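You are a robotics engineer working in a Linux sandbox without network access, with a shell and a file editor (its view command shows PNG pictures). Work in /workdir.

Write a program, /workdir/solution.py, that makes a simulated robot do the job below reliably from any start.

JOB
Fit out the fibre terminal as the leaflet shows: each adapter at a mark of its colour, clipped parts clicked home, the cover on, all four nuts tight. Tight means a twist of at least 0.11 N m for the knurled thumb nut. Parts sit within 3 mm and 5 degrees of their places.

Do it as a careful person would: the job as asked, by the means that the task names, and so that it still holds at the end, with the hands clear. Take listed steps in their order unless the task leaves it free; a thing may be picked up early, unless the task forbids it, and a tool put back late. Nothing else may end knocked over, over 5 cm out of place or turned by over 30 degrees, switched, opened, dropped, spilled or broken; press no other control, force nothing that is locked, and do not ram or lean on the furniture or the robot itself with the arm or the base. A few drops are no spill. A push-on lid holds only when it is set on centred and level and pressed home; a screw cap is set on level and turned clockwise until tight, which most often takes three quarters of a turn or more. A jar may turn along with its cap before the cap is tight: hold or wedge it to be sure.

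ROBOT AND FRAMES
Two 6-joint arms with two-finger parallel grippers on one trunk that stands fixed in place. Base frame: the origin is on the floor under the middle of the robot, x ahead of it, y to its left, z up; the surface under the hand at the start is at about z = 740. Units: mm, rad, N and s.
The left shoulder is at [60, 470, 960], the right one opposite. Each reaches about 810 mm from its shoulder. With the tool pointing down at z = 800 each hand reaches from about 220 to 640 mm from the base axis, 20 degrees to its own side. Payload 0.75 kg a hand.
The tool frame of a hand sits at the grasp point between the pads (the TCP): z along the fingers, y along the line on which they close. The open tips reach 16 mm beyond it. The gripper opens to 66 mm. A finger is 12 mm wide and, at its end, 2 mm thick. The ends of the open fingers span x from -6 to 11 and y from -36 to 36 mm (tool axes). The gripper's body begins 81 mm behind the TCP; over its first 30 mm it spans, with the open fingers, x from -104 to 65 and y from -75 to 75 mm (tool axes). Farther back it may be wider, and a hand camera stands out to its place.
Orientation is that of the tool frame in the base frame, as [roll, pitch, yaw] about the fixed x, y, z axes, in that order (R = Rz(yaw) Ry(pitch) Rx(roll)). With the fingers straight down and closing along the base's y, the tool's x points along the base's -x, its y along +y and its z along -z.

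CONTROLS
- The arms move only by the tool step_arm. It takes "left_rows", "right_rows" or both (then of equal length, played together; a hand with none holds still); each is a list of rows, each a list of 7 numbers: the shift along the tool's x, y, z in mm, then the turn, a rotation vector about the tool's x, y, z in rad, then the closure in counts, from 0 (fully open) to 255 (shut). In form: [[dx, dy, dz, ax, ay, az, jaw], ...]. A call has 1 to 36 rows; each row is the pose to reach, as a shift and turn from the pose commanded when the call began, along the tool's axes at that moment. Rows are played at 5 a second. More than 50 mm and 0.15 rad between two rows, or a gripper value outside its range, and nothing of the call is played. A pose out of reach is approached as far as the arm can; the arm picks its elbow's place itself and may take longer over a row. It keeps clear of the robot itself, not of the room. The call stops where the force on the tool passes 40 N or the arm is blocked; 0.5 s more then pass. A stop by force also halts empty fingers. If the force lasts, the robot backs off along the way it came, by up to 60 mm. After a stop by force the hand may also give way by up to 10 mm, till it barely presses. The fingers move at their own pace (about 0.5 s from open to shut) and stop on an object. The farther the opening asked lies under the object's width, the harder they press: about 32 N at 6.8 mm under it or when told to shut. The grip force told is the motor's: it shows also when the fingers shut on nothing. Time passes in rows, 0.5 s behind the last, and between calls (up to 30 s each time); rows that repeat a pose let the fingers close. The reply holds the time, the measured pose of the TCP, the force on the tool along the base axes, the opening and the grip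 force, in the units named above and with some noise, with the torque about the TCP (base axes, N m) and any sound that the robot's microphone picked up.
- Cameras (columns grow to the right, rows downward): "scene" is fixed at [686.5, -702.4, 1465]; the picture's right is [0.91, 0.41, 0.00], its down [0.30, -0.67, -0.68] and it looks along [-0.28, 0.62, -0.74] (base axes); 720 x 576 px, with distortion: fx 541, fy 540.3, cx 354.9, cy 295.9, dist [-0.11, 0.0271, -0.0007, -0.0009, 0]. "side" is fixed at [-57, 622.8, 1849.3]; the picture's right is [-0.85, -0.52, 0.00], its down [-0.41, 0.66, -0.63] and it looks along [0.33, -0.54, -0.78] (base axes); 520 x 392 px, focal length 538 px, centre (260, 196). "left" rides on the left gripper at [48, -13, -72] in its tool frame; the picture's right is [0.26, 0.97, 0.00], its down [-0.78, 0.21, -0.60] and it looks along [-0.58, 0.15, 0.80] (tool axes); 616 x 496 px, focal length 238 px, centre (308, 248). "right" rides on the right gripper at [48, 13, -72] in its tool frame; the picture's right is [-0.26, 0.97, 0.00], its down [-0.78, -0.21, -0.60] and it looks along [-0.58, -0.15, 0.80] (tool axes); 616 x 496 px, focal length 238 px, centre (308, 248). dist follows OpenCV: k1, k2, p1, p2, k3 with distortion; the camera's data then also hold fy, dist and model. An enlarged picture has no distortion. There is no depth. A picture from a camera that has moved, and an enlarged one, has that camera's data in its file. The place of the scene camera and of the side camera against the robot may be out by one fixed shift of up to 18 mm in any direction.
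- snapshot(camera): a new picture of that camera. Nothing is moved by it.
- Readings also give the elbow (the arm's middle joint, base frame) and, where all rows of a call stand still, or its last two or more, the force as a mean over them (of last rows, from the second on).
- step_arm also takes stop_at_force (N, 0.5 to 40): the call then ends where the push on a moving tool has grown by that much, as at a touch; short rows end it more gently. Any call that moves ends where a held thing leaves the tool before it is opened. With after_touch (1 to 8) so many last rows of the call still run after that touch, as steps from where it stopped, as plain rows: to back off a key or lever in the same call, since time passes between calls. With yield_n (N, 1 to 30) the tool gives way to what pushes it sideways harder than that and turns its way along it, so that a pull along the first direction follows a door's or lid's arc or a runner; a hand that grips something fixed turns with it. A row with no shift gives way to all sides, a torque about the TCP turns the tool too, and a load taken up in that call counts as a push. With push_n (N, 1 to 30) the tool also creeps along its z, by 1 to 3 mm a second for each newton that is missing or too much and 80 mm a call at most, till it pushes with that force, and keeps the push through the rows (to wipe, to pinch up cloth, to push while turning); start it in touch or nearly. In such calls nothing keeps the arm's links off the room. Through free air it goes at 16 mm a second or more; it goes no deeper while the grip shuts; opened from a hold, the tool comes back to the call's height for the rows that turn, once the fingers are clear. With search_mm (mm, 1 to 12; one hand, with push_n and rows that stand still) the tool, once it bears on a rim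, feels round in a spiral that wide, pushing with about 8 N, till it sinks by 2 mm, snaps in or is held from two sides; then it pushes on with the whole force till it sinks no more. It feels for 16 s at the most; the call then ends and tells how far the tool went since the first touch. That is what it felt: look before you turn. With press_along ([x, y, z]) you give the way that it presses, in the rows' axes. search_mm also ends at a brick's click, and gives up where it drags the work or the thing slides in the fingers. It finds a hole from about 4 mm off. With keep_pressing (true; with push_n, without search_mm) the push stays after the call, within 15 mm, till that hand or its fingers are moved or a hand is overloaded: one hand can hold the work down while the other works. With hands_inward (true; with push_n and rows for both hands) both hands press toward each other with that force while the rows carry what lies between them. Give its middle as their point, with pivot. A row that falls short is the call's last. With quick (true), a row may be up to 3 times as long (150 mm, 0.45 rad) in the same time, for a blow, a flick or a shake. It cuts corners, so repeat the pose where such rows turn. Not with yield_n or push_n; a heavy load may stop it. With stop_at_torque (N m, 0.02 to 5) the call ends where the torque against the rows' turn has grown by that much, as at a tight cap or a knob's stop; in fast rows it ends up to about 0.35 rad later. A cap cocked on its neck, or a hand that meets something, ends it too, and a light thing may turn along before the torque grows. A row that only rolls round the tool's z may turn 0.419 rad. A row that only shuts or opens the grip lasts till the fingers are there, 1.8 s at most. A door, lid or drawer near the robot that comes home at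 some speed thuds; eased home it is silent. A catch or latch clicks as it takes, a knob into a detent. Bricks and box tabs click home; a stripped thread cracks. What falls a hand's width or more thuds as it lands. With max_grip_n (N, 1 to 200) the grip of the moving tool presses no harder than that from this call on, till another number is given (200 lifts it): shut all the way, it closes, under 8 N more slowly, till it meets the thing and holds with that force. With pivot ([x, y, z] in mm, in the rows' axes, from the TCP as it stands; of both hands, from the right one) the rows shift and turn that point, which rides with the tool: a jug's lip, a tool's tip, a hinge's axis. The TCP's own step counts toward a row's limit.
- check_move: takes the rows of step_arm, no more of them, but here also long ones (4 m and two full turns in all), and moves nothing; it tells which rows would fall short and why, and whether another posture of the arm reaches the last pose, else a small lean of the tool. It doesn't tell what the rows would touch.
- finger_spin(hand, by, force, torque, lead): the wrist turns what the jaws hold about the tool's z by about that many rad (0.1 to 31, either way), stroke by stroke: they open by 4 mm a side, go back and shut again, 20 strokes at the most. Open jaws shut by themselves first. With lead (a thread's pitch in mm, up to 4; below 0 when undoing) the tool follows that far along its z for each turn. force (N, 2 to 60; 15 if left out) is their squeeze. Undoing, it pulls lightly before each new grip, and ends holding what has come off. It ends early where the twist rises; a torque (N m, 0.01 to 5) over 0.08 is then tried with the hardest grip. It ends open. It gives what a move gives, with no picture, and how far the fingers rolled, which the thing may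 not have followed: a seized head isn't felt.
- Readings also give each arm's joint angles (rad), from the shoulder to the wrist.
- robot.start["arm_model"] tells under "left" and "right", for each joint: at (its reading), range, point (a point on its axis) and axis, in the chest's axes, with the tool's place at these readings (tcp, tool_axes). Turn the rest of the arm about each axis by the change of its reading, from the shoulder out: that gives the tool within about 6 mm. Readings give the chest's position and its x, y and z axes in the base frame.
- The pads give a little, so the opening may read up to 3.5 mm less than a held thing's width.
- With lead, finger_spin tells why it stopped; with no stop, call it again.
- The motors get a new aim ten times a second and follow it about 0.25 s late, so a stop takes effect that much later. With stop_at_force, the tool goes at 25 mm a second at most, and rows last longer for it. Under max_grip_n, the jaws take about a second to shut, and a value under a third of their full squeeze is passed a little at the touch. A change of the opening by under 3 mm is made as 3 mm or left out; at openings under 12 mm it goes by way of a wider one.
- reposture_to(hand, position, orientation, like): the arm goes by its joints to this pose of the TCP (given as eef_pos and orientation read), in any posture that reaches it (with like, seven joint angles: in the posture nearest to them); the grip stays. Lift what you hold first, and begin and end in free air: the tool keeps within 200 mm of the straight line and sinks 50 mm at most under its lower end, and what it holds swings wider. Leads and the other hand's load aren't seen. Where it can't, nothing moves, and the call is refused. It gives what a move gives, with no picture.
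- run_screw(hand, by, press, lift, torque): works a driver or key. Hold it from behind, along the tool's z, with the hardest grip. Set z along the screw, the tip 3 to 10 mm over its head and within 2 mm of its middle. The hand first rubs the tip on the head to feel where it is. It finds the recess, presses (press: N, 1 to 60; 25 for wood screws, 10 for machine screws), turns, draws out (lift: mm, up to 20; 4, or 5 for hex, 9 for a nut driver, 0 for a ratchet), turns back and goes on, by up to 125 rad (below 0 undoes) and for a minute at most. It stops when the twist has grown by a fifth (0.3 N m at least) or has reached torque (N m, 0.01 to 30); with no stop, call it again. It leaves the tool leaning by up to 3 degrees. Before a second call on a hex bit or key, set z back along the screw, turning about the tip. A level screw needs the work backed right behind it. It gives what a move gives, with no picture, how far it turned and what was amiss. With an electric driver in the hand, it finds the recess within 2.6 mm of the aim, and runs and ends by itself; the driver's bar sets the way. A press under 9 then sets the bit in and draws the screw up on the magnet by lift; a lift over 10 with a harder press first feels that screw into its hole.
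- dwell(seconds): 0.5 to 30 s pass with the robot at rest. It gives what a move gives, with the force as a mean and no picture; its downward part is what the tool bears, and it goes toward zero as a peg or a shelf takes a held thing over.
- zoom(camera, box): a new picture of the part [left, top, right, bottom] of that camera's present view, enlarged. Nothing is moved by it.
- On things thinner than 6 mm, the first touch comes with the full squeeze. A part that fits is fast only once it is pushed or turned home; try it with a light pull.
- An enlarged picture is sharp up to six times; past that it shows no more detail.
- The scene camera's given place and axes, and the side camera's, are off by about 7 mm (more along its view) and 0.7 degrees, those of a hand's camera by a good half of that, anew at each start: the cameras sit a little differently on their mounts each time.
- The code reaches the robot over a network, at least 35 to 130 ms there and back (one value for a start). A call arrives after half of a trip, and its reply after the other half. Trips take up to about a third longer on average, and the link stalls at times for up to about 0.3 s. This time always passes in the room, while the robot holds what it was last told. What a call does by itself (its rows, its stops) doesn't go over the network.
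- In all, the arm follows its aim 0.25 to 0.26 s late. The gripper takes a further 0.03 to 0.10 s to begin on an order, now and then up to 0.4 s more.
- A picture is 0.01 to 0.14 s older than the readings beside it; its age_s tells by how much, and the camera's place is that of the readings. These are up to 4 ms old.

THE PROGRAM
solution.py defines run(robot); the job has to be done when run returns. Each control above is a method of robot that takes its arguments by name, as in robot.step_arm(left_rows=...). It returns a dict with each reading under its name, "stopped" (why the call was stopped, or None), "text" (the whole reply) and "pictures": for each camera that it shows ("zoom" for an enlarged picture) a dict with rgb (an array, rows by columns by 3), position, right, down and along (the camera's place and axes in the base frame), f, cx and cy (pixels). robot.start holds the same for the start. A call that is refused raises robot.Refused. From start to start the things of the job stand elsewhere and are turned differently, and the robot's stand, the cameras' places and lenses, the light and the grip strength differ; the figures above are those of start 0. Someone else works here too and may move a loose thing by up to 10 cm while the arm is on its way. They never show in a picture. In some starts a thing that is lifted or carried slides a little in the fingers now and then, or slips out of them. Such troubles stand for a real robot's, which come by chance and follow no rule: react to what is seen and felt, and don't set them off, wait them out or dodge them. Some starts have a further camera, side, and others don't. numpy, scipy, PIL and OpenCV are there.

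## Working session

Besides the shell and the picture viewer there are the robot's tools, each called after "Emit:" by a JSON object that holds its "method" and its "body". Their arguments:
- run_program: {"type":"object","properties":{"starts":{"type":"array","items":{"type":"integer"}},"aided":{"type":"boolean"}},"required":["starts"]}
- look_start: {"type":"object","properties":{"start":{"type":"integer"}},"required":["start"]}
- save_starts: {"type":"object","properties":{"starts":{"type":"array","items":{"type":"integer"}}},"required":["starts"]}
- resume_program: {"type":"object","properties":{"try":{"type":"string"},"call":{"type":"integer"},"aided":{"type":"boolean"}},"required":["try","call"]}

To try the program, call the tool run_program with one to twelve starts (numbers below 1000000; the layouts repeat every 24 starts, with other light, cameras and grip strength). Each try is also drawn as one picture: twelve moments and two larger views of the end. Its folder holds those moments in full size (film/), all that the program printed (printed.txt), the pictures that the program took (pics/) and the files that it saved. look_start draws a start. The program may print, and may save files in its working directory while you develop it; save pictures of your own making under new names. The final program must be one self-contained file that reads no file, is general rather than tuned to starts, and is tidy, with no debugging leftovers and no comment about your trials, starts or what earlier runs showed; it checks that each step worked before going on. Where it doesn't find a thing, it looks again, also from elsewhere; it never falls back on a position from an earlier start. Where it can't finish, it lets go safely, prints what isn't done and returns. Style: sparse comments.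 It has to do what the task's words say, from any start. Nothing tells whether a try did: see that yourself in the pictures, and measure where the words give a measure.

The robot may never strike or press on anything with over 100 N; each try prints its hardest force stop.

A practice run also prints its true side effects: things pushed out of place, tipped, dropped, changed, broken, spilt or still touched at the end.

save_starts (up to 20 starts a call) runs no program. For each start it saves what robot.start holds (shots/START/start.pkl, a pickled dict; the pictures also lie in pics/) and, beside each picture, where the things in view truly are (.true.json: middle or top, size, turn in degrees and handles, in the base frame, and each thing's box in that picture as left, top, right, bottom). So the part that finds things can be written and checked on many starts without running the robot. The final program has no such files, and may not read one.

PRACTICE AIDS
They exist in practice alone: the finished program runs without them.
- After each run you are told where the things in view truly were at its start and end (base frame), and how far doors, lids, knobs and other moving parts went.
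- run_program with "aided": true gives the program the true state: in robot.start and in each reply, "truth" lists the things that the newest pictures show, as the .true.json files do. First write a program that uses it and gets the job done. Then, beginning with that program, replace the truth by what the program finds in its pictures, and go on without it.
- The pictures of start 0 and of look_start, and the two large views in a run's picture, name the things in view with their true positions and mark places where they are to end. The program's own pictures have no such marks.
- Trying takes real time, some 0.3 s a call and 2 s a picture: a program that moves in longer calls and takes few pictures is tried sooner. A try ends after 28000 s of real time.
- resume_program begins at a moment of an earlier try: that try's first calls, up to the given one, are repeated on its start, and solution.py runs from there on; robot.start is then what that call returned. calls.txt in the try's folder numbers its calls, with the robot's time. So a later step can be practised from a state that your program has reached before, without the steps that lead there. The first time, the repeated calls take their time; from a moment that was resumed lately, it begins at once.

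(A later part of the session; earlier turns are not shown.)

Emit:
{"method": "run_program", "body": {"starts": [90,96,97,98,99,100,101,102,103,104]}}

```text
start 90: the program ran to its end; ended at 2047 s after 1092 calls; force stops 0; side effects: none; picture: runs/049_start90/film.png
truly, at the start (base frame, mm): terminal shell middle [410.0, 30.0, 764.0], turned -90.0 degrees; cable clamp middle [494.0, 193.0, 744.0], turned 44.0 degrees; splice deck middle [598.0, 370.0, 745.0], turned -49.0 degrees; clear terminal cover middle [469.0, -238.0, 757.0], turned -3.0 degrees; blue adapter middle [266.0, 191.0, 745.0], turned -73.0 degrees; blue adapter middle [262.0, -28.0, 745.0], turned -77.0 degrees; green adapter middle [425.0, 213.0, 745.0], turned 143.0 degrees; green adapter middle [271.0, -231.0, 745.0], turned -52.0 degrees; blue adapter middle [233.0, -132.0, 745.0], turned 177.0 degrees; green adapter middle [253.0, 95.0, 745.0], turned -75.0 degrees; cable grommet middle [295.0, -153.0, 746.0], turned 26.0 degrees; cable grommet middle [307.0, -54.0, 746.0], turned 153.0 degrees; fibre spool middle [496.0, 392.0, 748.0], turned 22.0 degrees; fibre spool middle [338.0, 299.0, 748.0], turned 75.0 degrees; splitter module middle [429.0, 280.0, 746.0], turned 43.0 degrees; knurled thumb nut middle [552.0, 135.0, 747.0], turned -67.0 degrees
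truly, at the end (base frame, mm): terminal shell middle [394.0, 5.0, 764.0], turned -70.0 degrees; cable clamp middle [411.0, 71.0, 756.0], turned -70.0 degrees; splice deck middle [429.0, -29.0, 761.0], turned -70.0 degrees; clear terminal cover middle [395.0, 5.0, 779.0], turned -70.0 degrees; blue adapter middle [320.0, 24.0, 757.0], turned -70.0 degrees; blue adapter middle [310.0, 52.0, 757.0], turned -70.0 degrees; green adapter middle [330.0, -3.0, 757.0], turned 110.0 degrees; green adapter middle [339.0, -30.0, 757.0], turned -70.0 degrees; blue adapter middle [350.0, -57.0, 757.0], turned 110.0 degrees; green adapter middle [360.0, -85.0, 757.0], turned 110.0 degrees; cable grommet middle [432.0, 96.0, 754.0], turned -69.0 degrees; cable grommet middle [442.0, 67.0, 754.0], turned 112.0 degrees; fibre spool middle [376.0, 26.0, 753.0], turned -139.0 degrees; fibre spool middle [361.0, 68.0, 753.0], turned 35.0 degrees; splitter module middle [383.0, -48.0, 752.0], turned -70.0 degrees; knurled thumb nut middle [433.0, -99.0, 788.0], turned 89.0 degrees

  nut 0.91 [0.17 0.6  1.08] in tool [ 0.22 -0.15 22.33]
spin 37.28 [ 0.59  0.27 -0.66] F [6.  5.4 9.5] twist 0.19 17.60
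  nut 0.89 [ 0.17 -0.58  1.44] in tool [-0.04  0.21 22.08]
   dry [ 1.75  1.31 -0.75 -0.16 -0.16  0.15]
   dry [ 0.34 -0.66  1.18 -0.18  0.03 -0.08]
   wind 37.47 -0.03 17.60 [ 0.17 -0.02 -0.13] [-2.7 -4.1 13.8]
   wind 37.67 0.07 17.60 [ 0.23  0.18 -0.28] [-2.9 -4.7 13.7]
   wind 37.86 0.07 17.60 [ 0.24  0.42 -0.1 ] [-4.6 -4.8 11.8]
   wind 38.06 0.09 17.60 [ 0.52  0.58 -0.22] [-3.  -4.8 12.4]
   wind 38.26 0.06 16.90 [ 0.71  0.63 -0.8 ] [-3.3 -3.9 11.7]
   wind 38.45 0.12 16.60 [ 0.86  0.92 -0.89] [ 4.6  3.8 12.6]
   wind 38.65 0.23 16.60 [ 1.12  0.66 -0.89] [-2.6 -3.1 12. ]
   wind 38.85 0.31 16.60 [ 1.37  0.66 -0.9 ] [ 4.7  1.6 12.4]
   wind 39.05 0.36 16.90 [ 1.64  0.45 -1.19] [ 3.9  2.4 13.6]
  shell 0.53 1220 [ 0.75  1.39  1.36 -0.41  0.21 -0.38]
  seat 0.95 [-0.58 -1.    0.91  0.06  0.37 -0.04]
The terminal is fitted out.
END real 3227.91 cpu 157.54 rss 303

start 96: the program ran to its end; ended at 2320 s after 1224 calls; force stops 0; side effects: none; picture: runs/049_start96/film.png
truly, at the start (base frame, mm): terminal shell middle [413.0, -148.0, 764.0], turned 92.0 degrees; cable clamp middle [357.0, 32.0, 744.0], turned -169.0 degrees; splice deck middle [433.0, 235.0, 745.0], turned 56.0 degrees; clear terminal cover middle [436.0, -397.0, 757.0], turned 4.0 degrees; blue adapter middle [275.0, 25.0, 745.0], turned -67.0 degrees; blue adapter middle [223.0, -159.0, 745.0], turned -90.0 degrees; green adapter middle [267.0, -47.0, 745.0], turned 66.0 degrees; green adapter middle [285.0, -246.0, 745.0], turned -165.0 degrees; blue adapter middle [227.0, -246.0, 745.0], turned 3.0 degrees; green adapter middle [227.0, -101.0, 745.0], turned 157.0 degrees; cable grommet middle [232.0, -333.0, 746.0], turned 157.0 degrees; cable grommet middle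 [271.0, -169.0, 746.0], turned -168.0 degrees; fibre spool middle [388.0, 103.0, 748.0], turned 22.0 degrees; fibre spool middle [342.0, 238.0, 748.0], turned 108.0 degrees; splitter module middle [551.0, 204.0, 746.0], turned -90.0 degrees; knurled thumb nut middle [530.0, 38.0, 747.0], turned 30.0 degrees
truly, at the end (base frame, mm): terminal shell middle [385.0, -163.0, 764.0], turned 92.0 degrees; cable clamp middle [348.0, -222.0, 756.0], turned -89.0 degrees; splice deck middle [363.0, -120.0, 761.0], turned 92.0 degrees; clear terminal cover middle [385.0, -162.0, 779.0], turned 92.0 degrees; blue adapter middle [451.0, -234.0, 757.0], turned 92.0 degrees; blue adapter middle [450.0, -205.0, 757.0], turned 92.0 degrees; green adapter middle [448.0, -147.0, 757.0], turned 92.0 degrees; green adapter middle [449.0, -176.0, 757.0], turned 92.0 degrees; blue adapter middle [447.0, -118.0, 757.0], turned 92.0 degrees; green adapter middle [446.0, -89.0, 757.0], turned -88.0 degrees; cable grommet middle [320.0, -207.0, 754.0], turned -89.0 degrees; cable grommet middle [321.0, -237.0, 754.0], turned 90.0 degrees; fibre spool middle [397.0, -233.0, 753.0], turned -161.0 degrees; fibre spool middle [395.0, -189.0, 753.0], turned -70.0 degrees; splitter module middle [412.0, -116.0, 752.0], turned 92.0 degrees; knurled thumb nut middle [388.0, -274.0, 788.0], turned 148.0 degrees
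09  1.86] in tool [ 0.11 -0.32 22.42]
   dry [ 0.46  0.58 -1.11 -0.13 -0.03  0.2 ]
   wind 37.19 -0.04 17.40 [ 0.03  0.28 -0.08] [ 0.2  0.3 14.8]
   wind 37.38 -0.04 17.40 [-0.02  0.09 -0.04] [-2.9 -5.4 15. ]
   wind 37.58 0.07 17.40 [-0.23 -0.36 -0.29] [-5.5 -8.7 13.6]
   wind 37.77 0.07 16.80 [-0.21 -0.11 -0.94] [-0.8 -0.8 13.1]
   wind 37.97 0.02 16.80 [-0.38 -0.26 -0.98] [-3.9 -6.7 12.7]
   wind 38.17 0.08 16.80 [-0.57 -0.33 -1.  ] [-2.1 -3.5 13.2]
   wind 38.37 0.08 16.80 [-0.54 -0.29 -1.16] [-0.4 -1.  12.2]
   wind 38.57 0.03 16.80 [-0.56 -0.28 -1.29] [ 0.5  0.5 15.8]
   wind 38.77 0.10 16.80 [-0.59 -0.53 -1.35] [ 1.2  0.  15.9]
   wind 38.97 0.19 16.80 [-0.56 -0.51 -1.38] [-1.6 -2.4 13.1]
   wind 39.17 0.26 16.80 [-0.8  -0.57 -1.38] [-0.1 -0.4 14.3]
   wind 39.36 0.35 16.80 [-0.55 -0.59 -1.71] [ 1.2  2.1 15. ]
  shell 0.55 1365 [ 0.45 -0.79  0.41 -0.15  0.16  0.83]
  seat 0.96 [-0.03  0.43  2.38  0.25 -0.34 -0.04]
The terminal is fitted out.
END real 3424.27 cpu 165.37 rss 289

start 97: the program ran to its end; ended at 2249 s after 1177 calls; force stops 0; side effects: none; picture: runs/049_start97/film.png
truly, at the start (base frame, mm): terminal shell middle [454.0, -150.0, 764.0], turned 94.0 degrees; cable clamp middle [309.0, 105.0, 744.0], turned 60.0 degrees; splice deck middle [564.0, 55.0, 745.0], turned 160.0 degrees; clear terminal cover middle [539.0, -389.0, 757.0], turned 5.0 degrees; blue adapter middle [264.0, 40.0, 745.0], turned 53.0 degrees; blue adapter middle [347.0, -191.0, 745.0], turned -90.0 degrees; green adapter middle [276.0, -9.0, 745.0], turned -152.0 degrees; green adapter middle [373.0, -315.0, 745.0], turned -9.0 degrees; blue adapter middle [280.0, -286.0, 745.0], turned -109.0 degrees; green adapter middle [283.0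, -146.0, 745.0], turned -61.0 degrees; cable grommet middle [282.0, -225.0, 746.0], turned 59.0 degrees; cable grommet middle [326.0, -387.0, 746.0], turned 173.0 degrees; fibre spool middle [399.0, 158.0, 748.0], turned 141.0 degrees; fibre spool middle [336.0, 1.0, 748.0], turned -58.0 degrees; splitter module middle [323.0, 228.0, 746.0], turned -12.0 degrees; knurled thumb nut middle [656.0, -61.0, 747.0], turned 129.0 degrees
truly, at the end (base frame, mm): terminal shell middle [437.0, -176.0, 764.0], turned 98.0 degrees; cable clamp middle [407.0, -237.0, 756.0], turned -83.0 degrees; splice deck middle [411.0, -135.0, 761.0], turned -82.0 degrees; clear terminal cover middle [437.0, -176.0, 779.0], turned 97.0 degrees; blue adapter middle [494.0, -125.0, 757.0], turned 98.0 degrees; blue adapter middle [510.0, -240.0, 757.0], turned 97.0 degrees; green adapter middle [491.0, -96.0, 757.0], turned -82.0 degrees; green adapter middle [502.0, -182.0, 757.0], turned -82.0 degrees; blue adapter middle [506.0, -211.0, 757.0], turned 98.0 degrees; green adapter middle [498.0, -153.0, 757.0], turned -83.0 degrees; cable grommet middle [381.0, -256.0, 754.0], turned -84.0 degrees; cable grommet middle [377.0, -227.0, 754.0], turned 96.0 degrees; fibre spool middle [450.0, -201.0, 753.0], turned -32.0 degrees; fibre spool middle [456.0, -244.0, 753.0], turned 145.0 degrees; splitter module middle [460.0, -127.0, 752.0], turned 98.0 degrees; knurled thumb nut middle [422.0, -66.0, 788.0], turned -10.0 degrees
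 [ 0.79 -0.41 -1.29] F [-3.  -2.4 10.1] twist 0.23 16.80
  nut 0.94 [-1.21 -1.3   2.05] in tool [-0.16  2.17 23.47]
   dry [ 2.04  1.67  5.17 -0.44  0.01  0.09]
   dry [ 0.16 -0.06 -2.17 -0.24 -0.04  0.14]
   wind 37.33 -0.01 17.50 [-0.2   0.53 -0.46] [ 1.6  0.7 16.3]
   wind 37.53 -0.02 17.50 [-0.12  0.32 -0.52] [ 0.3 -0.5 14.6]
   wind 37.73 -0.02 17.40 [-0.14  0.45 -0.51] [-1.4 -2.7 13.6]
   wind 37.93 0.01 17.40 [-0.18  0.57 -0.7 ] [-4.2 -6.7 12.4]
   wind 38.13 0.05 17.40 [-0.32  0.6  -0.72] [-3.9 -5.  13. ]
   wind 38.33 0.03 17.20 [-0.02  0.84 -0.98] [ 0.3 -1.8 13.2]
   wind 38.52 0.07 16.70 [-0.04  1.02 -1.33] [-1.  -1.7 13.2]
   wind 38.72 0.14 16.70 [ 0.13  1.08 -1.42] [ 0.4 -1.6 11.9]
   wind 38.92 0.31 16.70 [ 0.4   1.12 -1.52] [ 3.7  2.6 13.6]
   wind 39.12 0.32 16.80 [ 0.73  1.13 -1.55] [ 5.5  4.8 13. ]
  shell 0.66 1267 [ 0.38 -2.41 -0.32 -0.15 -0.21  1.11]
  seat 0.97 [ 0.51  0.44  2.33  0.1  -0.38 -0.11]
The terminal is fitted out.
END real 3628.72 cpu 180.77 rss 290

start 98: the program ran to its end; ended at 649 s after 244 calls; force stops 0; side effects: none; picture: runs/049_start98/film.png
truly, at the start (base frame, mm): terminal shell middle [460.0, -70.0, 764.0], turned -90.0 degrees; cable clamp middle [459.0, 245.0, 744.0], turned -6.0 degrees; splice deck middle [480.0, 153.0, 745.0], turned -93.0 degrees; clear terminal cover middle [509.0, -326.0, 757.0], turned 10.0 degrees; blue adapter middle [271.0, 131.0, 745.0], turned -174.0 degrees; blue adapter middle [357.0, -194.0, 745.0], turned 82.0 degrees; green adapter middle [320.0, -97.0, 745.0], turned 107.0 degrees; green adapter middle [324.0, -255.0, 745.0], turned -94.0 degrees; blue adapter middle [305.0, -163.0, 745.0], turned -90.0 degrees; green adapter middle [324.0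, 33.0, 745.0], turned -50.0 degrees; cable grommet middle [575.0, -191.0, 746.0], turned 5.0 degrees; cable grommet middle [280.0, -212.0, 746.0], turned -136.0 degrees; fibre spool middle [329.0, 193.0, 748.0], turned 162.0 degrees; fibre spool middle [400.0, 119.0, 748.0], turned 104.0 degrees; splitter module middle [627.0, 169.0, 746.0], turned 73.0 degrees; knurled thumb nut middle [631.0, 44.0, 747.0], turned -54.0 degrees
truly, at the end (base frame, mm): terminal shell middle [390.0, -100.0, 764.0], turned -30.0 degrees; cable clamp middle [459.0, 245.0, 744.0], turned -6.0 degrees; splice deck middle [480.0, 153.0, 745.0], turned -93.0 degrees; clear terminal cover middle [509.0, -326.0, 757.0], turned 10.0 degrees; blue adapter middle [271.0, 131.0, 745.0], turned -174.0 degrees; blue adapter middle [357.0, -194.0, 745.0], turned 82.0 degrees; green adapter middle [378.0, -243.0, 745.0], turned 124.0 degrees; green adapter middle [324.0, -255.0, 745.0], turned -94.0 degrees; blue adapter middle [305.0, -163.0, 745.0], turned -90.0 degrees; green adapter middle [324.0, 33.0, 745.0], turned -50.0 degrees; cable grommet middle [575.0, -191.0, 746.0], turned 5.0 degrees; cable grommet middle [280.0, -212.0, 746.0], turned -136.0 degrees; fibre spool middle [363.0, -96.0, 753.0], turned -25.0 degrees; fibre spool middle [325.0, -74.0, 753.0], turned -163.0 degrees; splitter module middle [723.0, 194.0, 746.0], turned 78.0 degrees; knurled thumb nut middle [631.0, 44.0, 747.0], turned -54.0 degrees
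irst 0.85 526
  second look splitter 0.80 0.81 [725.15 193.3  746.  ]
found splitter 0.81 [724.62 193.35 746.  ] [-0.  1.  0.]
Trying again: the splitter cannot be taken as it lies
  at call 234
  second look splitter 0.81 0.81 [725.25 193.29 746.  ]
found splitter 0.81 [724.87 193.35 746.  ] [-0.  1.  0.]
Trying again: the splitter cannot be taken as it lies
  at call 237
  second look splitter 0.81 0.81 [725.29 193.45 746.  ]
found splitter 0.81 [724.87 193.55 746.  ] [-0.  1. -0.]
Trying again: the splitter cannot be taken as it lies
  at call 240
  second look splitter 0.81 0.82 [725.02 193.27 746.  ]
found splitter 0.82 [724.6 193.3 746. ] [-0.  1.  0.]
Trying again: the splitter cannot be taken as it lies
  at call 243
Stopped: the splitter cannot be taken as it lies
Not done: splitter, blue adapter, blue adapter, green adapter, green adapter, blue adapter, green adapter, grommet, grommet, clamp, nut, nut, deck, holder, holder, cover, nut, nut
END real 919.24 cpu 186.86 rss 331

start 99: the program ran to its end; ended at 1948 s after 1047 calls; force stops 0; side effects: none; picture: runs/049_start99/film.png
truly, at the start (base frame, mm): terminal shell middle [461.0, -176.0, 764.0], turned -91.0 degrees; cable clamp middle [581.0, 45.0, 744.0], turned 78.0 degrees; splice deck middle [483.0, 60.0, 745.0], turned 96.0 degrees; clear terminal cover middle [486.0, -432.0, 757.0], turned 173.0 degrees; blue adapter middle [410.0, -3.0, 745.0], turned -74.0 degrees; blue adapter middle [294.0, -266.0, 745.0], turned 46.0 degrees; green adapter middle [295.0, -133.0, 745.0], turned -126.0 degrees; green adapter middle [312.0, -457.0, 745.0], turned -3.0 degrees; blue adapter middle [278.0, -199.0, 745.0], turned -1.0 degrees; green adapter middle [343.0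, -241.0, 745.0], turned 29.0 degrees; cable grommet middle [591.0, -125.0, 746.0], turned 147.0 degrees; cable grommet middle [323.0, -354.0, 746.0], turned 104.0 degrees; fibre spool middle [305.0, 98.0, 748.0], turned 164.0 degrees; fibre spool middle [385.0, 131.0, 748.0], turned 42.0 degrees; splitter module middle [326.0, -12.0, 746.0], turned -2.0 degrees; knurled thumb nut middle [620.0, -187.0, 747.0], turned 167.0 degrees
truly, at the end (base frame, mm): terminal shell middle [434.0, -225.0, 764.0], turned -88.0 degrees; cable clamp middle [470.0, -166.0, 756.0], turned 92.0 degrees; splice deck middle [456.0, -268.0, 761.0], turned 92.0 degrees; clear terminal cover middle [435.0, -225.0, 779.0], turned -88.0 degrees; blue adapter middle [373.0, -270.0, 757.0], turned -88.0 degrees; blue adapter middle [368.0, -155.0, 757.0], turned 92.0 degrees; green adapter middle [371.0, -241.0, 757.0], turned 92.0 degrees; green adapter middle [374.0, -299.0, 757.0], turned -88.0 degrees; blue adapter middle [369.0, -184.0, 757.0], turned 92.0 degrees; green adapter middle [370.0, -212.0, 757.0], turned 92.0 degrees; cable grommet middle [499.0, -180.0, 754.0], turned -87.0 degrees; cable grommet middle [498.0, -150.0, 754.0], turned 91.0 degrees; fibre spool middle [422.0, -155.0, 753.0], turned -174.0 degrees; fibre spool middle [423.0, -199.0, 753.0], turned -173.0 degrees; splitter module middle [407.0, -272.0, 752.0], turned -88.0 degrees; knurled thumb nut middle [471.0, -192.0, 767.0], turned -70.0 degrees
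0.91 [-0.36 -0.24  1.63] in tool [ 1.47  0.02 21.79]
spin 34.45 [ 0.84 -0.22 -1.12] F [ 0.4 -0.5  9. ] twist 0.12 16.50
  nut 0.90 [-0.14  0.13  1.48] in tool [ 0.84 -0.72 22.49]
spin 37.28 [ 0.69 -0.07 -0.63] F [ 0.3 -0.6  7.6] twist 0.11 16.50
  nut 0.91 [-1.07 -1.06  1.55] in tool [ 0.42  1.5  22.6 ]
   dry [-0.18  1.28  0.95 -0.42 -0.02  0.01]
   dry [-0.54 -0.37 -0.47 -0.33  0.02 -0.05]
   wind 37.48 0.00 17.50 [ 0.2  -0.04 -0.06] [-0.3 -0.7 16.4]
   wind 37.67 0.06 17.50 [ 0.41 -0.3  -0.07] [-4.7 -2.3 16.1]
   wind 37.87 0.06 17.50 [ 0.57 -0.21 -0.02] [-5.5 -2.8 16. ]
   wind 38.05 0.28 17.50 [ 0.47 -0.18 -0.35] [-4.1 -1.8 18.2]
   wind 38.25 0.26 17.50 [ 0.64 -0.4  -0.28] [-5.  -1.5 16.8]
   wind 38.45 0.33 17.90 [ 0.57 -0.29 -1.41] [-3.2 -2.1 15.4]
   wind 38.66 0.05 17.70 [ 0.67 -0.38 -2.35] [-0.3 -1.5 13. ]
  shell 0.55 1441 [ 0.05  2.79  0.07 -0.54  0.14 -1.24]
  seat 0.96 [ 0.13 -1.1   2.78  0.03  0.09 -0.36]
The terminal is fitted out.
END real 2990.48 cpu 144.29 rss 289

start 100: the program ran to its end; ended at 3538 s after 1693 calls; force stops 0; side effects: none; picture: runs/049_start100/film.png
truly, at the start (base frame, mm): terminal shell middle [460.0, -70.0, 764.0], turned -90.0 degrees; cable clamp middle [259.0, 94.0, 744.0], turned 86.0 degrees; splice deck middle [428.0, 172.0, 745.0], turned 83.0 degrees; clear terminal cover middle [485.0, -301.0, 757.0], turned -1.0 degrees; blue adapter middle [344.0, 32.0, 745.0], turned 163.0 degrees; blue adapter middle [313.0, -90.0, 745.0], turned 169.0 degrees; green adapter middle [369.0, 89.0, 745.0], turned 91.0 degrees; green adapter middle [275.0, -252.0, 745.0], turned 1.0 degrees; blue adapter middle [320.0, -146.0, 745.0], turned -167.0 degrees; green adapter middle [353.0,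 -23.0, 745.0], turned 152.0 degrees; cable grommet middle [296.0, -302.0, 746.0], turned 121.0 degrees; cable grommet middle [558.0, -400.0, 746.0], turned 8.0 degrees; fibre spool middle [583.0, 87.0, 748.0], turned -169.0 degrees; fibre spool middle [297.0, 256.0, 748.0], turned -32.0 degrees; splitter module middle [483.0, 284.0, 746.0], turned 136.0 degrees; knurled thumb nut middle [569.0, -19.0, 747.0], turned 58.0 degrees
truly, at the end (base frame, mm): terminal shell middle [397.0, -118.0, 764.0], turned -36.0 degrees; cable clamp middle [373.0, -54.0, 756.0], turned 143.0 degrees; splice deck middle [444.0, -128.0, 761.0], turned -36.0 degrees; clear terminal cover middle [397.0, -117.0, 779.0], turned 144.0 degrees; blue adapter middle [324.0, -144.0, 757.0], turned 144.0 degrees; blue adapter middle [395.0, -195.0, 757.0], turned 144.0 degrees; green adapter middle [418.0, -212.0, 757.0], turned 144.0 degrees; green adapter middle [371.0, -178.0, 757.0], turned -36.0 degrees; blue adapter middle [301.0, -126.0, 757.0], turned -36.0 degrees; green adapter middle [347.0, -161.0, 757.0], turned -36.0 degrees; cable grommet middle [378.0, -22.0, 754.0], turned 142.0 degrees; cable grommet middle [402.0, -40.0, 754.0], turned 144.0 degrees; fibre spool middle [334.0, -85.0, 753.0], turned -88.0 degrees; fibre spool middle [370.0, -111.0, 753.0], turned -68.0 degrees; splitter module middle [417.0, -169.0, 752.0], turned 144.0 degrees; knurled thumb nut middle [394.0, -69.0, 767.0], turned 139.0 degrees
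02 -0.6  -0.06 -0.34  0.14]
   dry [-0.01  0.34  0.22 -0.12 -0.17 -0.02]
spin 37.28 [ 0.67  0.33 -0.64] F [-3.7 -3.3  8.5] twist 0.14 16.60
  nut 0.92 [-1.19 -1.62  1.56] in tool [ 0.9   1.61 21.8 ]
   dry [-1.04  3.31 -1.02 -0.22 -0.07  0.17]
   dry [-1.54  1.34  1.12 -0.45  0.06 -0.2 ]
   dry [-0.38 -1.12  1.46 -0.4   0.07 -0.32]
   wind 37.47 0.02 16.80 [ 0.04  0.02 -0.37] [-5.3 -2.8 13.5]
   wind 37.67 0.03 16.80 [-0.22  0.47 -0.35] [-0.6 -0.9 12.7]
   wind 37.87 0.06 16.80 [-0.39  0.71 -0.36] [-0.6 -0.4 14.1]
   wind 38.06 0.09 16.80 [-0.31  0.85 -0.27] [ 2.7  1.4 13.1]
   wind 38.26 0.14 16.80 [-0.29  1.15 -0.36] [ 3.3  0.7 14.6]
   wind 38.45 0.28 16.80 [-0.49  1.41 -0.39] [ 2.   1.8 11.5]
   wind 38.65 0.26 16.80 [-0.27  1.68 -0.59] [ 5.   4.  13.3]
   wind 38.84 0.41 17.00 [-0.06  1.99 -1.01] [ 5.3  2.9 12. ]
  shell 0.52 957 [-0.63  3.08 -0.12 -0.65  0.06 -0.79]
  seat 0.96 [-0.02 -1.06  2.11  0.77  0.43 -0.06]
The terminal is fitted out.
END real 4946.34 cpu 526.13 rss 326

start 101: the program ran to its end; ended at 2378 s after 1246 calls; force stops 0; side effects: none; picture: runs/049_start101/film.png
truly, at the start (base frame, mm): terminal shell middle [410.0, -120.0, 764.0], turned -90.0 degrees; cable clamp middle [582.0, 135.0, 744.0], turned -89.0 degrees; splice deck middle [371.0, 122.0, 745.0], turned -154.0 degrees; clear terminal cover middle [400.0, -346.0, 757.0], turned -1.0 degrees; blue adapter middle [253.0, 67.0, 745.0], turned 2.0 degrees; blue adapter middle [231.0, -161.0, 745.0], turned -107.0 degrees; green adapter middle [266.0, -29.0, 745.0], turned -130.0 degrees; green adapter middle [239.0, -264.0, 745.0], turned 94.0 degrees; blue adapter middle [254.0, -213.0, 745.0], turned -84.0 degrees; green adapter middle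 [303.0, -151.0, 745.0], turned 123.0 degrees; cable grommet middle [270.0, -100.0, 746.0], turned 37.0 degrees; cable grommet middle [313.0, -206.0, 746.0], turned -105.0 degrees; fibre spool middle [279.0, 243.0, 748.0], turned -73.0 degrees; fibre spool middle [480.0, 210.0, 748.0], turned 53.0 degrees; splitter module middle [364.0, 41.0, 746.0], turned 177.0 degrees; knurled thumb nut middle [528.0, 42.0, 747.0], turned -124.0 degrees
truly, at the end (base frame, mm): terminal shell middle [410.0, -159.0, 764.0], turned -65.0 degrees; cable clamp middle [421.0, -92.0, 756.0], turned -66.0 degrees; splice deck middle [447.0, -191.0, 761.0], turned 115.0 degrees; clear terminal cover middle [410.0, -158.0, 779.0], turned 114.0 degrees; blue adapter middle [322.0, -119.0, 757.0], turned 115.0 degrees; blue adapter middle [370.0, -225.0, 757.0], turned 115.0 degrees; green adapter middle [346.0, -172.0, 757.0], turned -65.0 degrees; green adapter middle [383.0, -251.0, 757.0], turned 115.0 degrees; blue adapter middle [334.0, -146.0, 757.0], turned -65.0 degrees; green adapter middle [359.0, -198.0, 757.0], turned -65.0 degrees; cable grommet middle [440.0, -66.0, 754.0], turned 113.0 degrees; cable grommet middle [453.0, -93.0, 754.0], turned -67.0 degrees; fibre spool middle [390.0, -139.0, 753.0], turned -48.0 degrees; fibre spool middle [372.0, -99.0, 753.0], turned 79.0 degrees; splitter module middle [403.0, -213.0, 752.0], turned 115.0 degrees; knurled thumb nut middle [456.0, -260.0, 788.0], turned 27.0 degrees
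.94 24.24]
spin 37.28 [-0.79 -0.41 -0.78] F [-3.8 -1.5 12.4] twist 0.20 16.60
  nut 0.95 [-0.34 -0.56  0.9 ] in tool [-0.63 -0.32 23.67]
   dry [ 2.52 -0.81  0.46 -0.31 -0.04  0.19]
   dry [-0.69  1.38 -0.38 -0.14 -0.07 -0.2 ]
   dry [-1.57 -1.57 -1.41  0.1  -0.15 -0.09]
   wind 37.47 0.09 17.80 [ 0.03 -0.03 -0.36] [-2.  -0.5 15.1]
   wind 37.67 0.05 17.80 [ 0.04  0.18 -0.55] [ 0.5  0.3 17.5]
   wind 37.87 0.10 17.80 [ 0.01  0.67 -0.46] [-3.8 -2.4 16.9]
   wind 38.07 0.14 17.80 [-0.03  0.69 -0.63] [-2.6 -1.7 17.7]
   wind 38.26 0.17 17.80 [ 0.11  1.17 -0.6 ] [-0.9 -0.9 14.5]
   wind 38.47 0.09 17.80 [ 0.16  1.2  -1.52] [-3.2 -1.3 13.8]
   wind 38.66 0.14 16.60 [ 0.38  1.51 -2.4 ] [ 0.2 -1.9 12.7]
   wind 38.86 0.27 16.60 [ 0.78  1.6  -2.65] [ 6.2  2.3 11.2]
   wind 39.04 0.46 16.60 [ 0.88  1.87 -2.71] [ 4.2  2.3 12.4]
  shell 0.49 941 [ 0.36  2.21  0.75 -0.86  0.08 -0.23]
  seat 0.96 [-0.94 -1.23  1.33  0.65  0.42 -0.33]
The terminal is fitted out.
END real 3525.99 cpu 169.14 rss 304

start 102: the program ran to its end; ended at 2229 s after 1143 calls; force stops 0; side effects: none; picture: runs/049_start102/film.png
truly, at the start (base frame, mm): terminal shell middle [437.0, -79.0, 764.0], turned -92.0 degrees; cable clamp middle [576.0, 167.0, 744.0], turned -110.0 degrees; splice deck middle [338.0, 246.0, 745.0], turned -58.0 degrees; clear terminal cover middle [464.0, -336.0, 757.0], turned 179.0 degrees; blue adapter middle [367.0, 95.0, 745.0], turned -155.0 degrees; blue adapter middle [297.0, -86.0, 745.0], turned -116.0 degrees; green adapter middle [330.0, 152.0, 745.0], turned 109.0 degrees; green adapter middle [308.0, -201.0, 745.0], turned -66.0 degrees; blue adapter middle [379.0, -231.0, 745.0], turned 158.0 degrees; green adapter middle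 [316.0, 51.0, 745.0], turned 157.0 degrees; cable grommet middle [330.0, -22.0, 746.0], turned -138.0 degrees; cable grommet middle [282.0, -263.0, 746.0], turned 42.0 degrees; fibre spool middle [592.0, 290.0, 748.0], turned -56.0 degrees; fibre spool middle [430.0, 110.0, 748.0], turned 51.0 degrees; splitter module middle [432.0, 241.0, 746.0], turned 44.0 degrees; knurled thumb nut middle [561.0, 3.0, 747.0], turned 4.0 degrees
truly, at the end (base frame, mm): terminal shell middle [422.0, -166.0, 764.0], turned -22.0 degrees; cable clamp middle [383.0, -111.0, 756.0], turned -22.0 degrees; splice deck middle [470.0, -164.0, 761.0], turned 158.0 degrees; clear terminal cover middle [422.0, -166.0, 779.0], turned 158.0 degrees; blue adapter middle [439.0, -242.0, 757.0], turned 159.0 degrees; blue adapter middle [331.0, -198.0, 757.0], turned -22.0 degrees; green adapter middle [466.0, -252.0, 757.0], turned 158.0 degrees; green adapter middle [412.0, -231.0, 757.0], turned 158.0 degrees; blue adapter middle [358.0, -209.0, 757.0], turned -22.0 degrees; green adapter middle [385.0, -220.0, 757.0], turned 159.0 degrees; cable grommet middle [407.0, -89.0, 754.0], turned 157.0 degrees; cable grommet middle [379.0, -78.0, 754.0], turned 157.0 degrees; fibre spool middle [394.0, -166.0, 753.0], turned 159.0 degrees; fibre spool middle [353.0, -150.0, 753.0], turned -128.0 degrees; splitter module middle [454.0, -210.0, 752.0], turned 158.0 degrees; knurled thumb nut middle [319.0, -125.0, 788.0], turned -93.0 degrees

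  nut 0.88 [-0.01  0.54  1.38] in tool [ 0.29  0.41 23.5 ]
   dry [ 0.98  0.86 -0.66 -0.07  0.14  0.04]
   dry [ 0.3   0.04 -1.28 -0.01  0.21  0.23]
   wind 37.48 -0.01 17.80 [ 0.24 -0.24  0.05] [-6.9 -5.  14.3]
   wind 37.69 -0.03 17.80 [ 0.24 -0.27  0.04] [-4.  -3.2 12.6]
   wind 37.88 -0.03 17.80 [ 0.33 -0.17 -0.16] [ 0.7 -0.9 14.6]
   wind 38.07 0.02 17.80 [ 0.13 -0.11 -0.44] [ 0.6 -0.5 11. ]
   wind 38.27 0.05 17.80 [ 0.56  0.13 -0.95] [ 2.9  0.9 12.2]
   wind 38.48 0.02 17.80 [ 0.31 -0.03 -1.46] [-5.  -3.3  8.7]
   wind 38.67 0.08 16.80 [ 0.61  0.16 -2.5 ] [ 3.1  0.8 12.4]
   wind 38.86 0.18 16.80 [ 0.36  0.05 -2.61] [ 6.1  1.9 13.7]
   wind 39.06 0.22 16.80 [ 0.54  0.06 -2.83] [5.9 1.8 8.1]
   wind 39.26 0.28 17.20 [ 0.64 -0.07 -3.12] [1.8 0.5 7.3]
   wind 39.46 0.18 17.80 [ 0.16  0.06 -4.24] [ 0.7 -1.3 12.5]
  shell 0.60 1012 [-0.15  1.88 -0.36 -0.39  0.11 -1.71]
  seat 0.95 [-0.33 -0.31  2.58  0.97  0.04 -0.25]
The terminal is fitted out.
END real 3344.66 cpu 169.86 rss 289

start 103: the program ran to its end; ended at 2433 s after 1305 calls; force stops 0; side effects: none; picture: runs/049_start103/film.png
truly, at the start (base frame, mm): terminal shell middle [405.0, -105.0, 764.0], turned -88.0 degrees; cable clamp middle [334.0, 201.0, 744.0], turned -145.0 degrees; splice deck middle [451.0, 100.0, 745.0], turned -116.0 degrees; clear terminal cover middle [434.0, -345.0, 757.0], turned 17.0 degrees; blue adapter middle [292.0, 10.0, 745.0], turned -82.0 degrees; blue adapter middle [231.0, -11.0, 745.0], turned 110.0 degrees; green adapter middle [296.0, -63.0, 745.0], turned 47.0 degrees; green adapter middle [293.0, -216.0, 745.0], turned -84.0 degrees; blue adapter middle [229.0, -287.0, 745.0], turned -16.0 degrees; green adapter middle [247.0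, -123.0, 745.0], turned 108.0 degrees; cable grommet middle [225.0, -185.0, 746.0], turned -110.0 degrees; cable grommet middle [297.0, -157.0, 746.0], turned -6.0 degrees; fibre spool middle [299.0, 98.0, 748.0], turned -38.0 degrees; fibre spool middle [543.0, 238.0, 748.0], turned -124.0 degrees; splitter module middle [637.0, 87.0, 746.0], turned -168.0 degrees; knurled thumb nut middle [550.0, 21.0, 747.0], turned 95.0 degrees
truly, at the end (base frame, mm): terminal shell middle [389.0, -150.0, 764.0], turned -86.0 degrees; cable clamp middle [422.0, -90.0, 756.0], turned -87.0 degrees; splice deck middle [411.0, -192.0, 761.0], turned 94.0 degrees; clear terminal cover middle [389.0, -149.0, 779.0], turned 94.0 degrees; blue adapter middle [320.0, -82.0, 757.0], turned -86.0 degrees; blue adapter middle [322.0, -111.0, 757.0], turned -86.0 degrees; green adapter middle [326.0, -169.0, 757.0], turned 94.0 degrees; green adapter middle [324.0, -140.0, 757.0], turned -86.0 degrees; blue adapter middle [329.0, -198.0, 757.0], turned -86.0 degrees; green adapter middle [331.0, -227.0, 757.0], turned -86.0 degrees; cable grommet middle [452.0, -103.0, 754.0], turned 93.0 degrees; cable grommet middle [449.0, -73.0, 754.0], turned 92.0 degrees; fibre spool middle [373.0, -81.0, 753.0], turned -13.0 degrees; fibre spool middle [377.0, -125.0, 753.0], turned -140.0 degrees; splitter module middle [363.0, -198.0, 752.0], turned -86.0 degrees; knurled thumb nut middle [397.0, -261.0, 788.0], turned 177.0 degrees
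 tool [-0.66 -0.64 22.07]
   dry [ 1.95  0.85 -0.03 -0.1   0.02 -0.17]
   dry [ 0.76  0.48  0.14  0.09  0.06 -0.05]
spin 37.30 [ 0.04  0.1  -0.94] F [ 0.8  0.1 10.6] twist 0.06 16.80
  nut 0.89 [ 0.46 -0.68  1.7 ] in tool [ 0.25 -1.85 20.98]
   dry [ 2.52 -0.92  1.63 -0.06  0.05 -0.06]
   dry [ 0.25  0.04 -0.77 -0.18  0.05 -0.15]
   wind 37.50 -0.02 16.80 [ 0.28 -0.11 -0.27] [ 1.3  0.6 15.7]
   wind 37.69 0.01 16.80 [ 0.3  -0.09 -0.39] [-0.3 -0.8 16.7]
   wind 37.88 0.01 16.80 [ 0.05  0.06 -0.43] [-4.2 -4.5 15.9]
   wind 38.08 0.08 16.80 [ 0.08 -0.07 -0.6 ] [-2.6 -2.1 13.9]
   wind 38.28 0.18 16.80 [ 0.05  0.02 -0.55] [ 0.6 -0.6 15.2]
   wind 38.47 0.26 16.80 [ 0.06  0.24 -0.51] [ 1.2 -0.7 14.3]
   wind 38.66 0.31 16.80 [ 0.12  0.22 -0.66] [-1.2 -2.5 14.3]
   wind 38.86 0.41 16.80 [ 0.15  0.35 -0.9 ] [ 1.7  1.8 13.1]
  shell 0.50 1477 [-0.81  0.79  0.62 -0.43  0.37 -0.86]
  seat 0.92 [ 0.23 -0.47  1.66  0.02 -0.42  0.02]
The terminal is fitted out.
END real 3725.04 cpu 178.92 rss 290

start 104: the program ran to its end; ended at 2327 s after 1224 calls; force stops 0; side effects: none; picture: runs/049_start104/film.png
truly, at the start (base frame, mm): terminal shell middle [425.0, -151.0, 764.0], turned -94.0 degrees; cable clamp middle [237.0, 33.0, 744.0], turned -140.0 degrees; splice deck middle [493.0, 213.0, 745.0], turned -78.0 degrees; clear terminal cover middle [428.0, -386.0, 757.0], turned -5.0 degrees; blue adapter middle [352.0, 130.0, 745.0], turned 131.0 degrees; blue adapter middle [267.0, -144.0, 745.0], turned -97.0 degrees; green adapter middle [427.0, 28.0, 745.0], turned 176.0 degrees; green adapter middle [235.0, -276.0, 745.0], turned -99.0 degrees; blue adapter middle [268.0, -223.0, 745.0], turned -97.0 degrees; green adapter middle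 [313.0, -97.0, 745.0], turned -77.0 degrees; cable grommet middle [316.0, -259.0, 746.0], turned -157.0 degrees; cable grommet middle [214.0, -155.0, 746.0], turned -102.0 degrees; fibre spool middle [343.0, 188.0, 748.0], turned -66.0 degrees; fibre spool middle [545.0, -3.0, 748.0], turned -61.0 degrees; splitter module middle [310.0, -29.0, 746.0], turned 93.0 degrees; knurled thumb nut middle [552.0, 97.0, 747.0], turned 37.0 degrees
truly, at the end (base frame, mm): terminal shell middle [399.0, -183.0, 764.0], turned -92.0 degrees; cable clamp middle [440.0, -128.0, 756.0], turned -93.0 degrees; splice deck middle [418.0, -228.0, 761.0], turned 88.0 degrees; clear terminal cover middle [400.0, -183.0, 779.0], turned 88.0 degrees; blue adapter middle [334.0, -224.0, 757.0], turned -92.0 degrees; blue adapter middle [339.0, -108.0, 757.0], turned -93.0 degrees; green adapter middle [333.0, -253.0, 757.0], turned 88.0 degrees; green adapter middle [335.0, -195.0, 757.0], turned -92.0 degrees; blue adapter middle [338.0, -137.0, 757.0], turned -92.0 degrees; green adapter middle [336.0, -166.0, 757.0], turned -92.0 degrees; cable grommet middle [469.0, -114.0, 754.0], turned 87.0 degrees; cable grommet middle [467.0, -144.0, 754.0], turned -94.0 degrees; fibre spool middle [391.0, -157.0, 753.0], turned -75.0 degrees; fibre spool middle [392.0, -113.0, 753.0], turned -109.0 degrees; splitter module middle [369.0, -228.0, 752.0], turned -92.0 degrees; knurled thumb nut middle [395.0, -294.0, 788.0], turned 153.0 degrees
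 -0.51] F [ 1.9 -0.1 11.7] twist 0.15 16.70
  nut 0.93 [-0.67 -0.61  1.62] in tool [-0.7  -0.1  22.42]
   dry [ 0.27  0.43  0.91 -0.34  0.24  0.18]
   wind 37.47 -0.06 16.70 [ 0.09  0.01 -0.17] [-0.2 -1.6 14.6]
   wind 37.67 0.04 16.70 [ 0.28  0.13 -0.2 ] [-2.3 -1.9 13.4]
   wind 37.87 -0.01 16.70 [ 0.26  0.41 -0.3 ] [-1.5 -1.9 12.6]
   wind 38.07 0.01 16.70 [ 0.43  0.26 -0.38] [ 1.6 -0.7 12. ]
   wind 38.26 0.07 16.70 [ 0.59  0.24 -0.46] [ 0.  -0.3 13.3]
   wind 38.47 0.04 16.70 [ 0.72  0.26 -0.52] [-1.4 -2.3 11.9]
   wind 38.66 0.14 16.70 [ 0.89  0.18 -0.51] [-0.9 -1.8 12. ]
   wind 38.85 0.20 16.70 [ 0.87 -0.11 -0.67] [2.4 0.2 9.9]
   wind 39.05 0.29 16.70 [ 0.67  0.22 -0.75] [ 2.4 -0.2  9.9]
   wind 39.24 0.29 17.00 [ 1.01  0.05 -0.92] [ 3.2  0.  13.7]
   wind 39.44 0.28 17.70 [ 0.49  0.03 -1.64] [ 5.3  1.7 11.7]
  shell 0.60 1134 [-0.18  0.51  0.19 -0.55 -0.31 -1.11]
  seat 0.94 [ 0.6  -0.73  1.27  0.04 -0.13 -0.  ]
The terminal is fitted out.
END real 3505.33 cpu 173.57 rss 296
```

```bash
cd /workdir; for r in runs/049_start*; do echo "--- $r"; grep -h "INJ\|Trying" $r/printed.txt | cut -c1-70 | sed 's/ row.*//' | uniq -c; done; cat src/e_chain.py; ls runs/049_start98 runs/049_start98/film
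```

```text
--- runs/049_start100
      1 Trying again: the green adapter is not where it should be
      2 Trying again: the splitter does not click, so it is upside down
      1 Trying again: the deck slipped out of the fingers
      3 Trying again: the deck is not where it should be
--- runs/049_start101
      1 Trying again: the splitter does not click, so it is upside down
      1 Trying again: the green adapter is not where it should be
--- runs/049_start102
      1 Trying again: the shell is not where it should be
--- runs/049_start103
      1 Trying again: the splitter does not click, so it is upside down
--- runs/049_start104
      1 Trying again: the fingers did not get round the spool
--- runs/049_start90
      1 Trying again: the fingers did not get round the deck
--- runs/049_start96
      1 Trying again: the spool is not where it should be
      1 Trying again: the splitter does not click, so it is upside down
--- runs/049_start97
      1 Trying again: the spool is not where it should be
      1 Trying again: the shell is not where it should be
--- runs/049_start98
      1 Trying again: the splitter is not where it should be
     11 Trying again: the splitter cannot be taken as it lies
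--- runs/049_start99


# ---------------------------------------------------------------- kinematics

JOINTS = [0, 1, 3, 4, 5, 6]
TOOL_AT_ZERO = np.array([[0., 0, 1], [0, 1, 0], [-1, 0, 0]])
DOWN = np.diag([-1., 1, -1])


def about(axis, angle):
    """Rotation matrices about x, y or z (0, 1, 2) for an array of angles."""
    angle = np.asarray(angle, float)
    i, j = (axis + 1) % 3, (axis + 2) % 3
    R = np.zeros(angle.shape + (3, 3))
    R[..., axis, axis] = 1
    R[..., i, i] = R[..., j, j] = np.cos(angle)
    R[..., j, i] = np.sin(angle)
    R[..., i, j] = -R[..., j, i]
    return R


class Chain:
    """Waist, shoulder, elbow and a spherical wrist, measured from the robot's arm model."""

    def __init__(self, model, height):
        P, at = np.array(model["point"])[JOINTS], np.array(model["at"])[JOINTS]
        axes, tcp = np.array(model["axis"])[JOINTS], np.array(model["tcp"])
        self.sign = np.sign([axes[0, 2], 1, 1, axes[3] @ (P[4] - P[2]), 1, axes[5] @ (tcp - P[4])])
        at = at * self.sign
        self.limits = np.sort(np.array(model["range"])[JOINTS].T * self.sign, 0) + [[0.01], [-0.01]]
        self.shoulder = P[1] + Z * height
        upper = P[2] - P[1]
        self.upper, self.fore, self.hand = norm(upper), norm(P[4] - P[2]), norm(tcp - P[4])
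        self.crook = np.arctan2(upper @ rot(Z * at[0])[:, 0], upper[2]) - at[1]

    def frames(self, q):
        """The tool's pose, and a point on each joint's axis with that axis, for one set of angles or a stack."""
        q = q.T
        waist = about(2, q[0])
        fore = waist @ about(1, q[1] + q[2] - PI / 2)
        rolled = fore @ about(0, q[3])
        hand = rolled @ about(1, q[4]) @ about(0, q[5])
        elbow = self.shoulder + (waist @ about(1, q[1] + self.crook))[..., 2] * self.upper
        wrist = elbow + fore[..., 0] * self.fore
        shoulder = self.shoulder + 0 * elbow
        points = np.array([shoulder, shoulder, elbow, wrist, wrist, wrist])
        axes = np.array([waist[..., 2], waist[..., 1], waist[..., 1], fore[..., 0], rolled[..., 1], hand[..., 0]])
        return poses(wrist + hand[..., 0] * self.hand, hand @ TOOL_AT_ZERO), points, axes

    def fk(self, q):
        return self.frames(q)[0]

    def jacobian(self, q, at=None):
        T, points, axes = self.frames(q)
        return np.vstack([np.cross(axes, (T[:3, 3] if at is None else at) - points).T, axes.T])

    def ik(self, T, fold=0.0):
        """Joint angles for one pose or a stack of them, elbow up; the arm falls short rather than fold less than that."""
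        R = T[..., :3, :3]
        d = T[..., :3, 3] - R[..., 2] * self.hand - self.shoulder
        waist, out, up = np.arctan2(d[..., 1], d[..., 0]), np.hypot(d[..., 0], d[..., 1]), d[..., 2]
        a, b = self.upper, self.fore
        bend = np.maximum(np.arccos(np.clip((out ** 2 + up ** 2 - a * a - b * b) / (2 * a * b), -1, 1)), fold - self.crook)
        lean = np.arctan2(out, up) - np.arctan2(b * np.sin(bend), a + b * np.cos(bend))
        M = np.swapaxes(about(2, waist) @ about(1, lean + bend - PI / 2), -1, -2) @ R @ TOOL_AT_ZERO.T
        return np.stack([waist, lean - self.crook, bend + self.crook, np.arctan2(M[..., 1, 0], -M[..., 2, 0]),
                         np.arccos(np.clip(M[..., 0, 0], -1, 1)), np.arctan2(M[..., 0, 1], M[..., 0, 2])], -1)
runs/049_start98:
calls.txt
dbg
film
film.png
pics
printed.txt
s00.pkl
s01.pkl
s02.pkl
solution.py

runs/049_start98/film:
00_0s.png
01_66s.png
02_87s.png
03_120s.png
04_158s.png
05_196s.png
06_252s.png
07_303s.png
08_378s.png
09_468s.png
10_550s.png
11_649s.png
```

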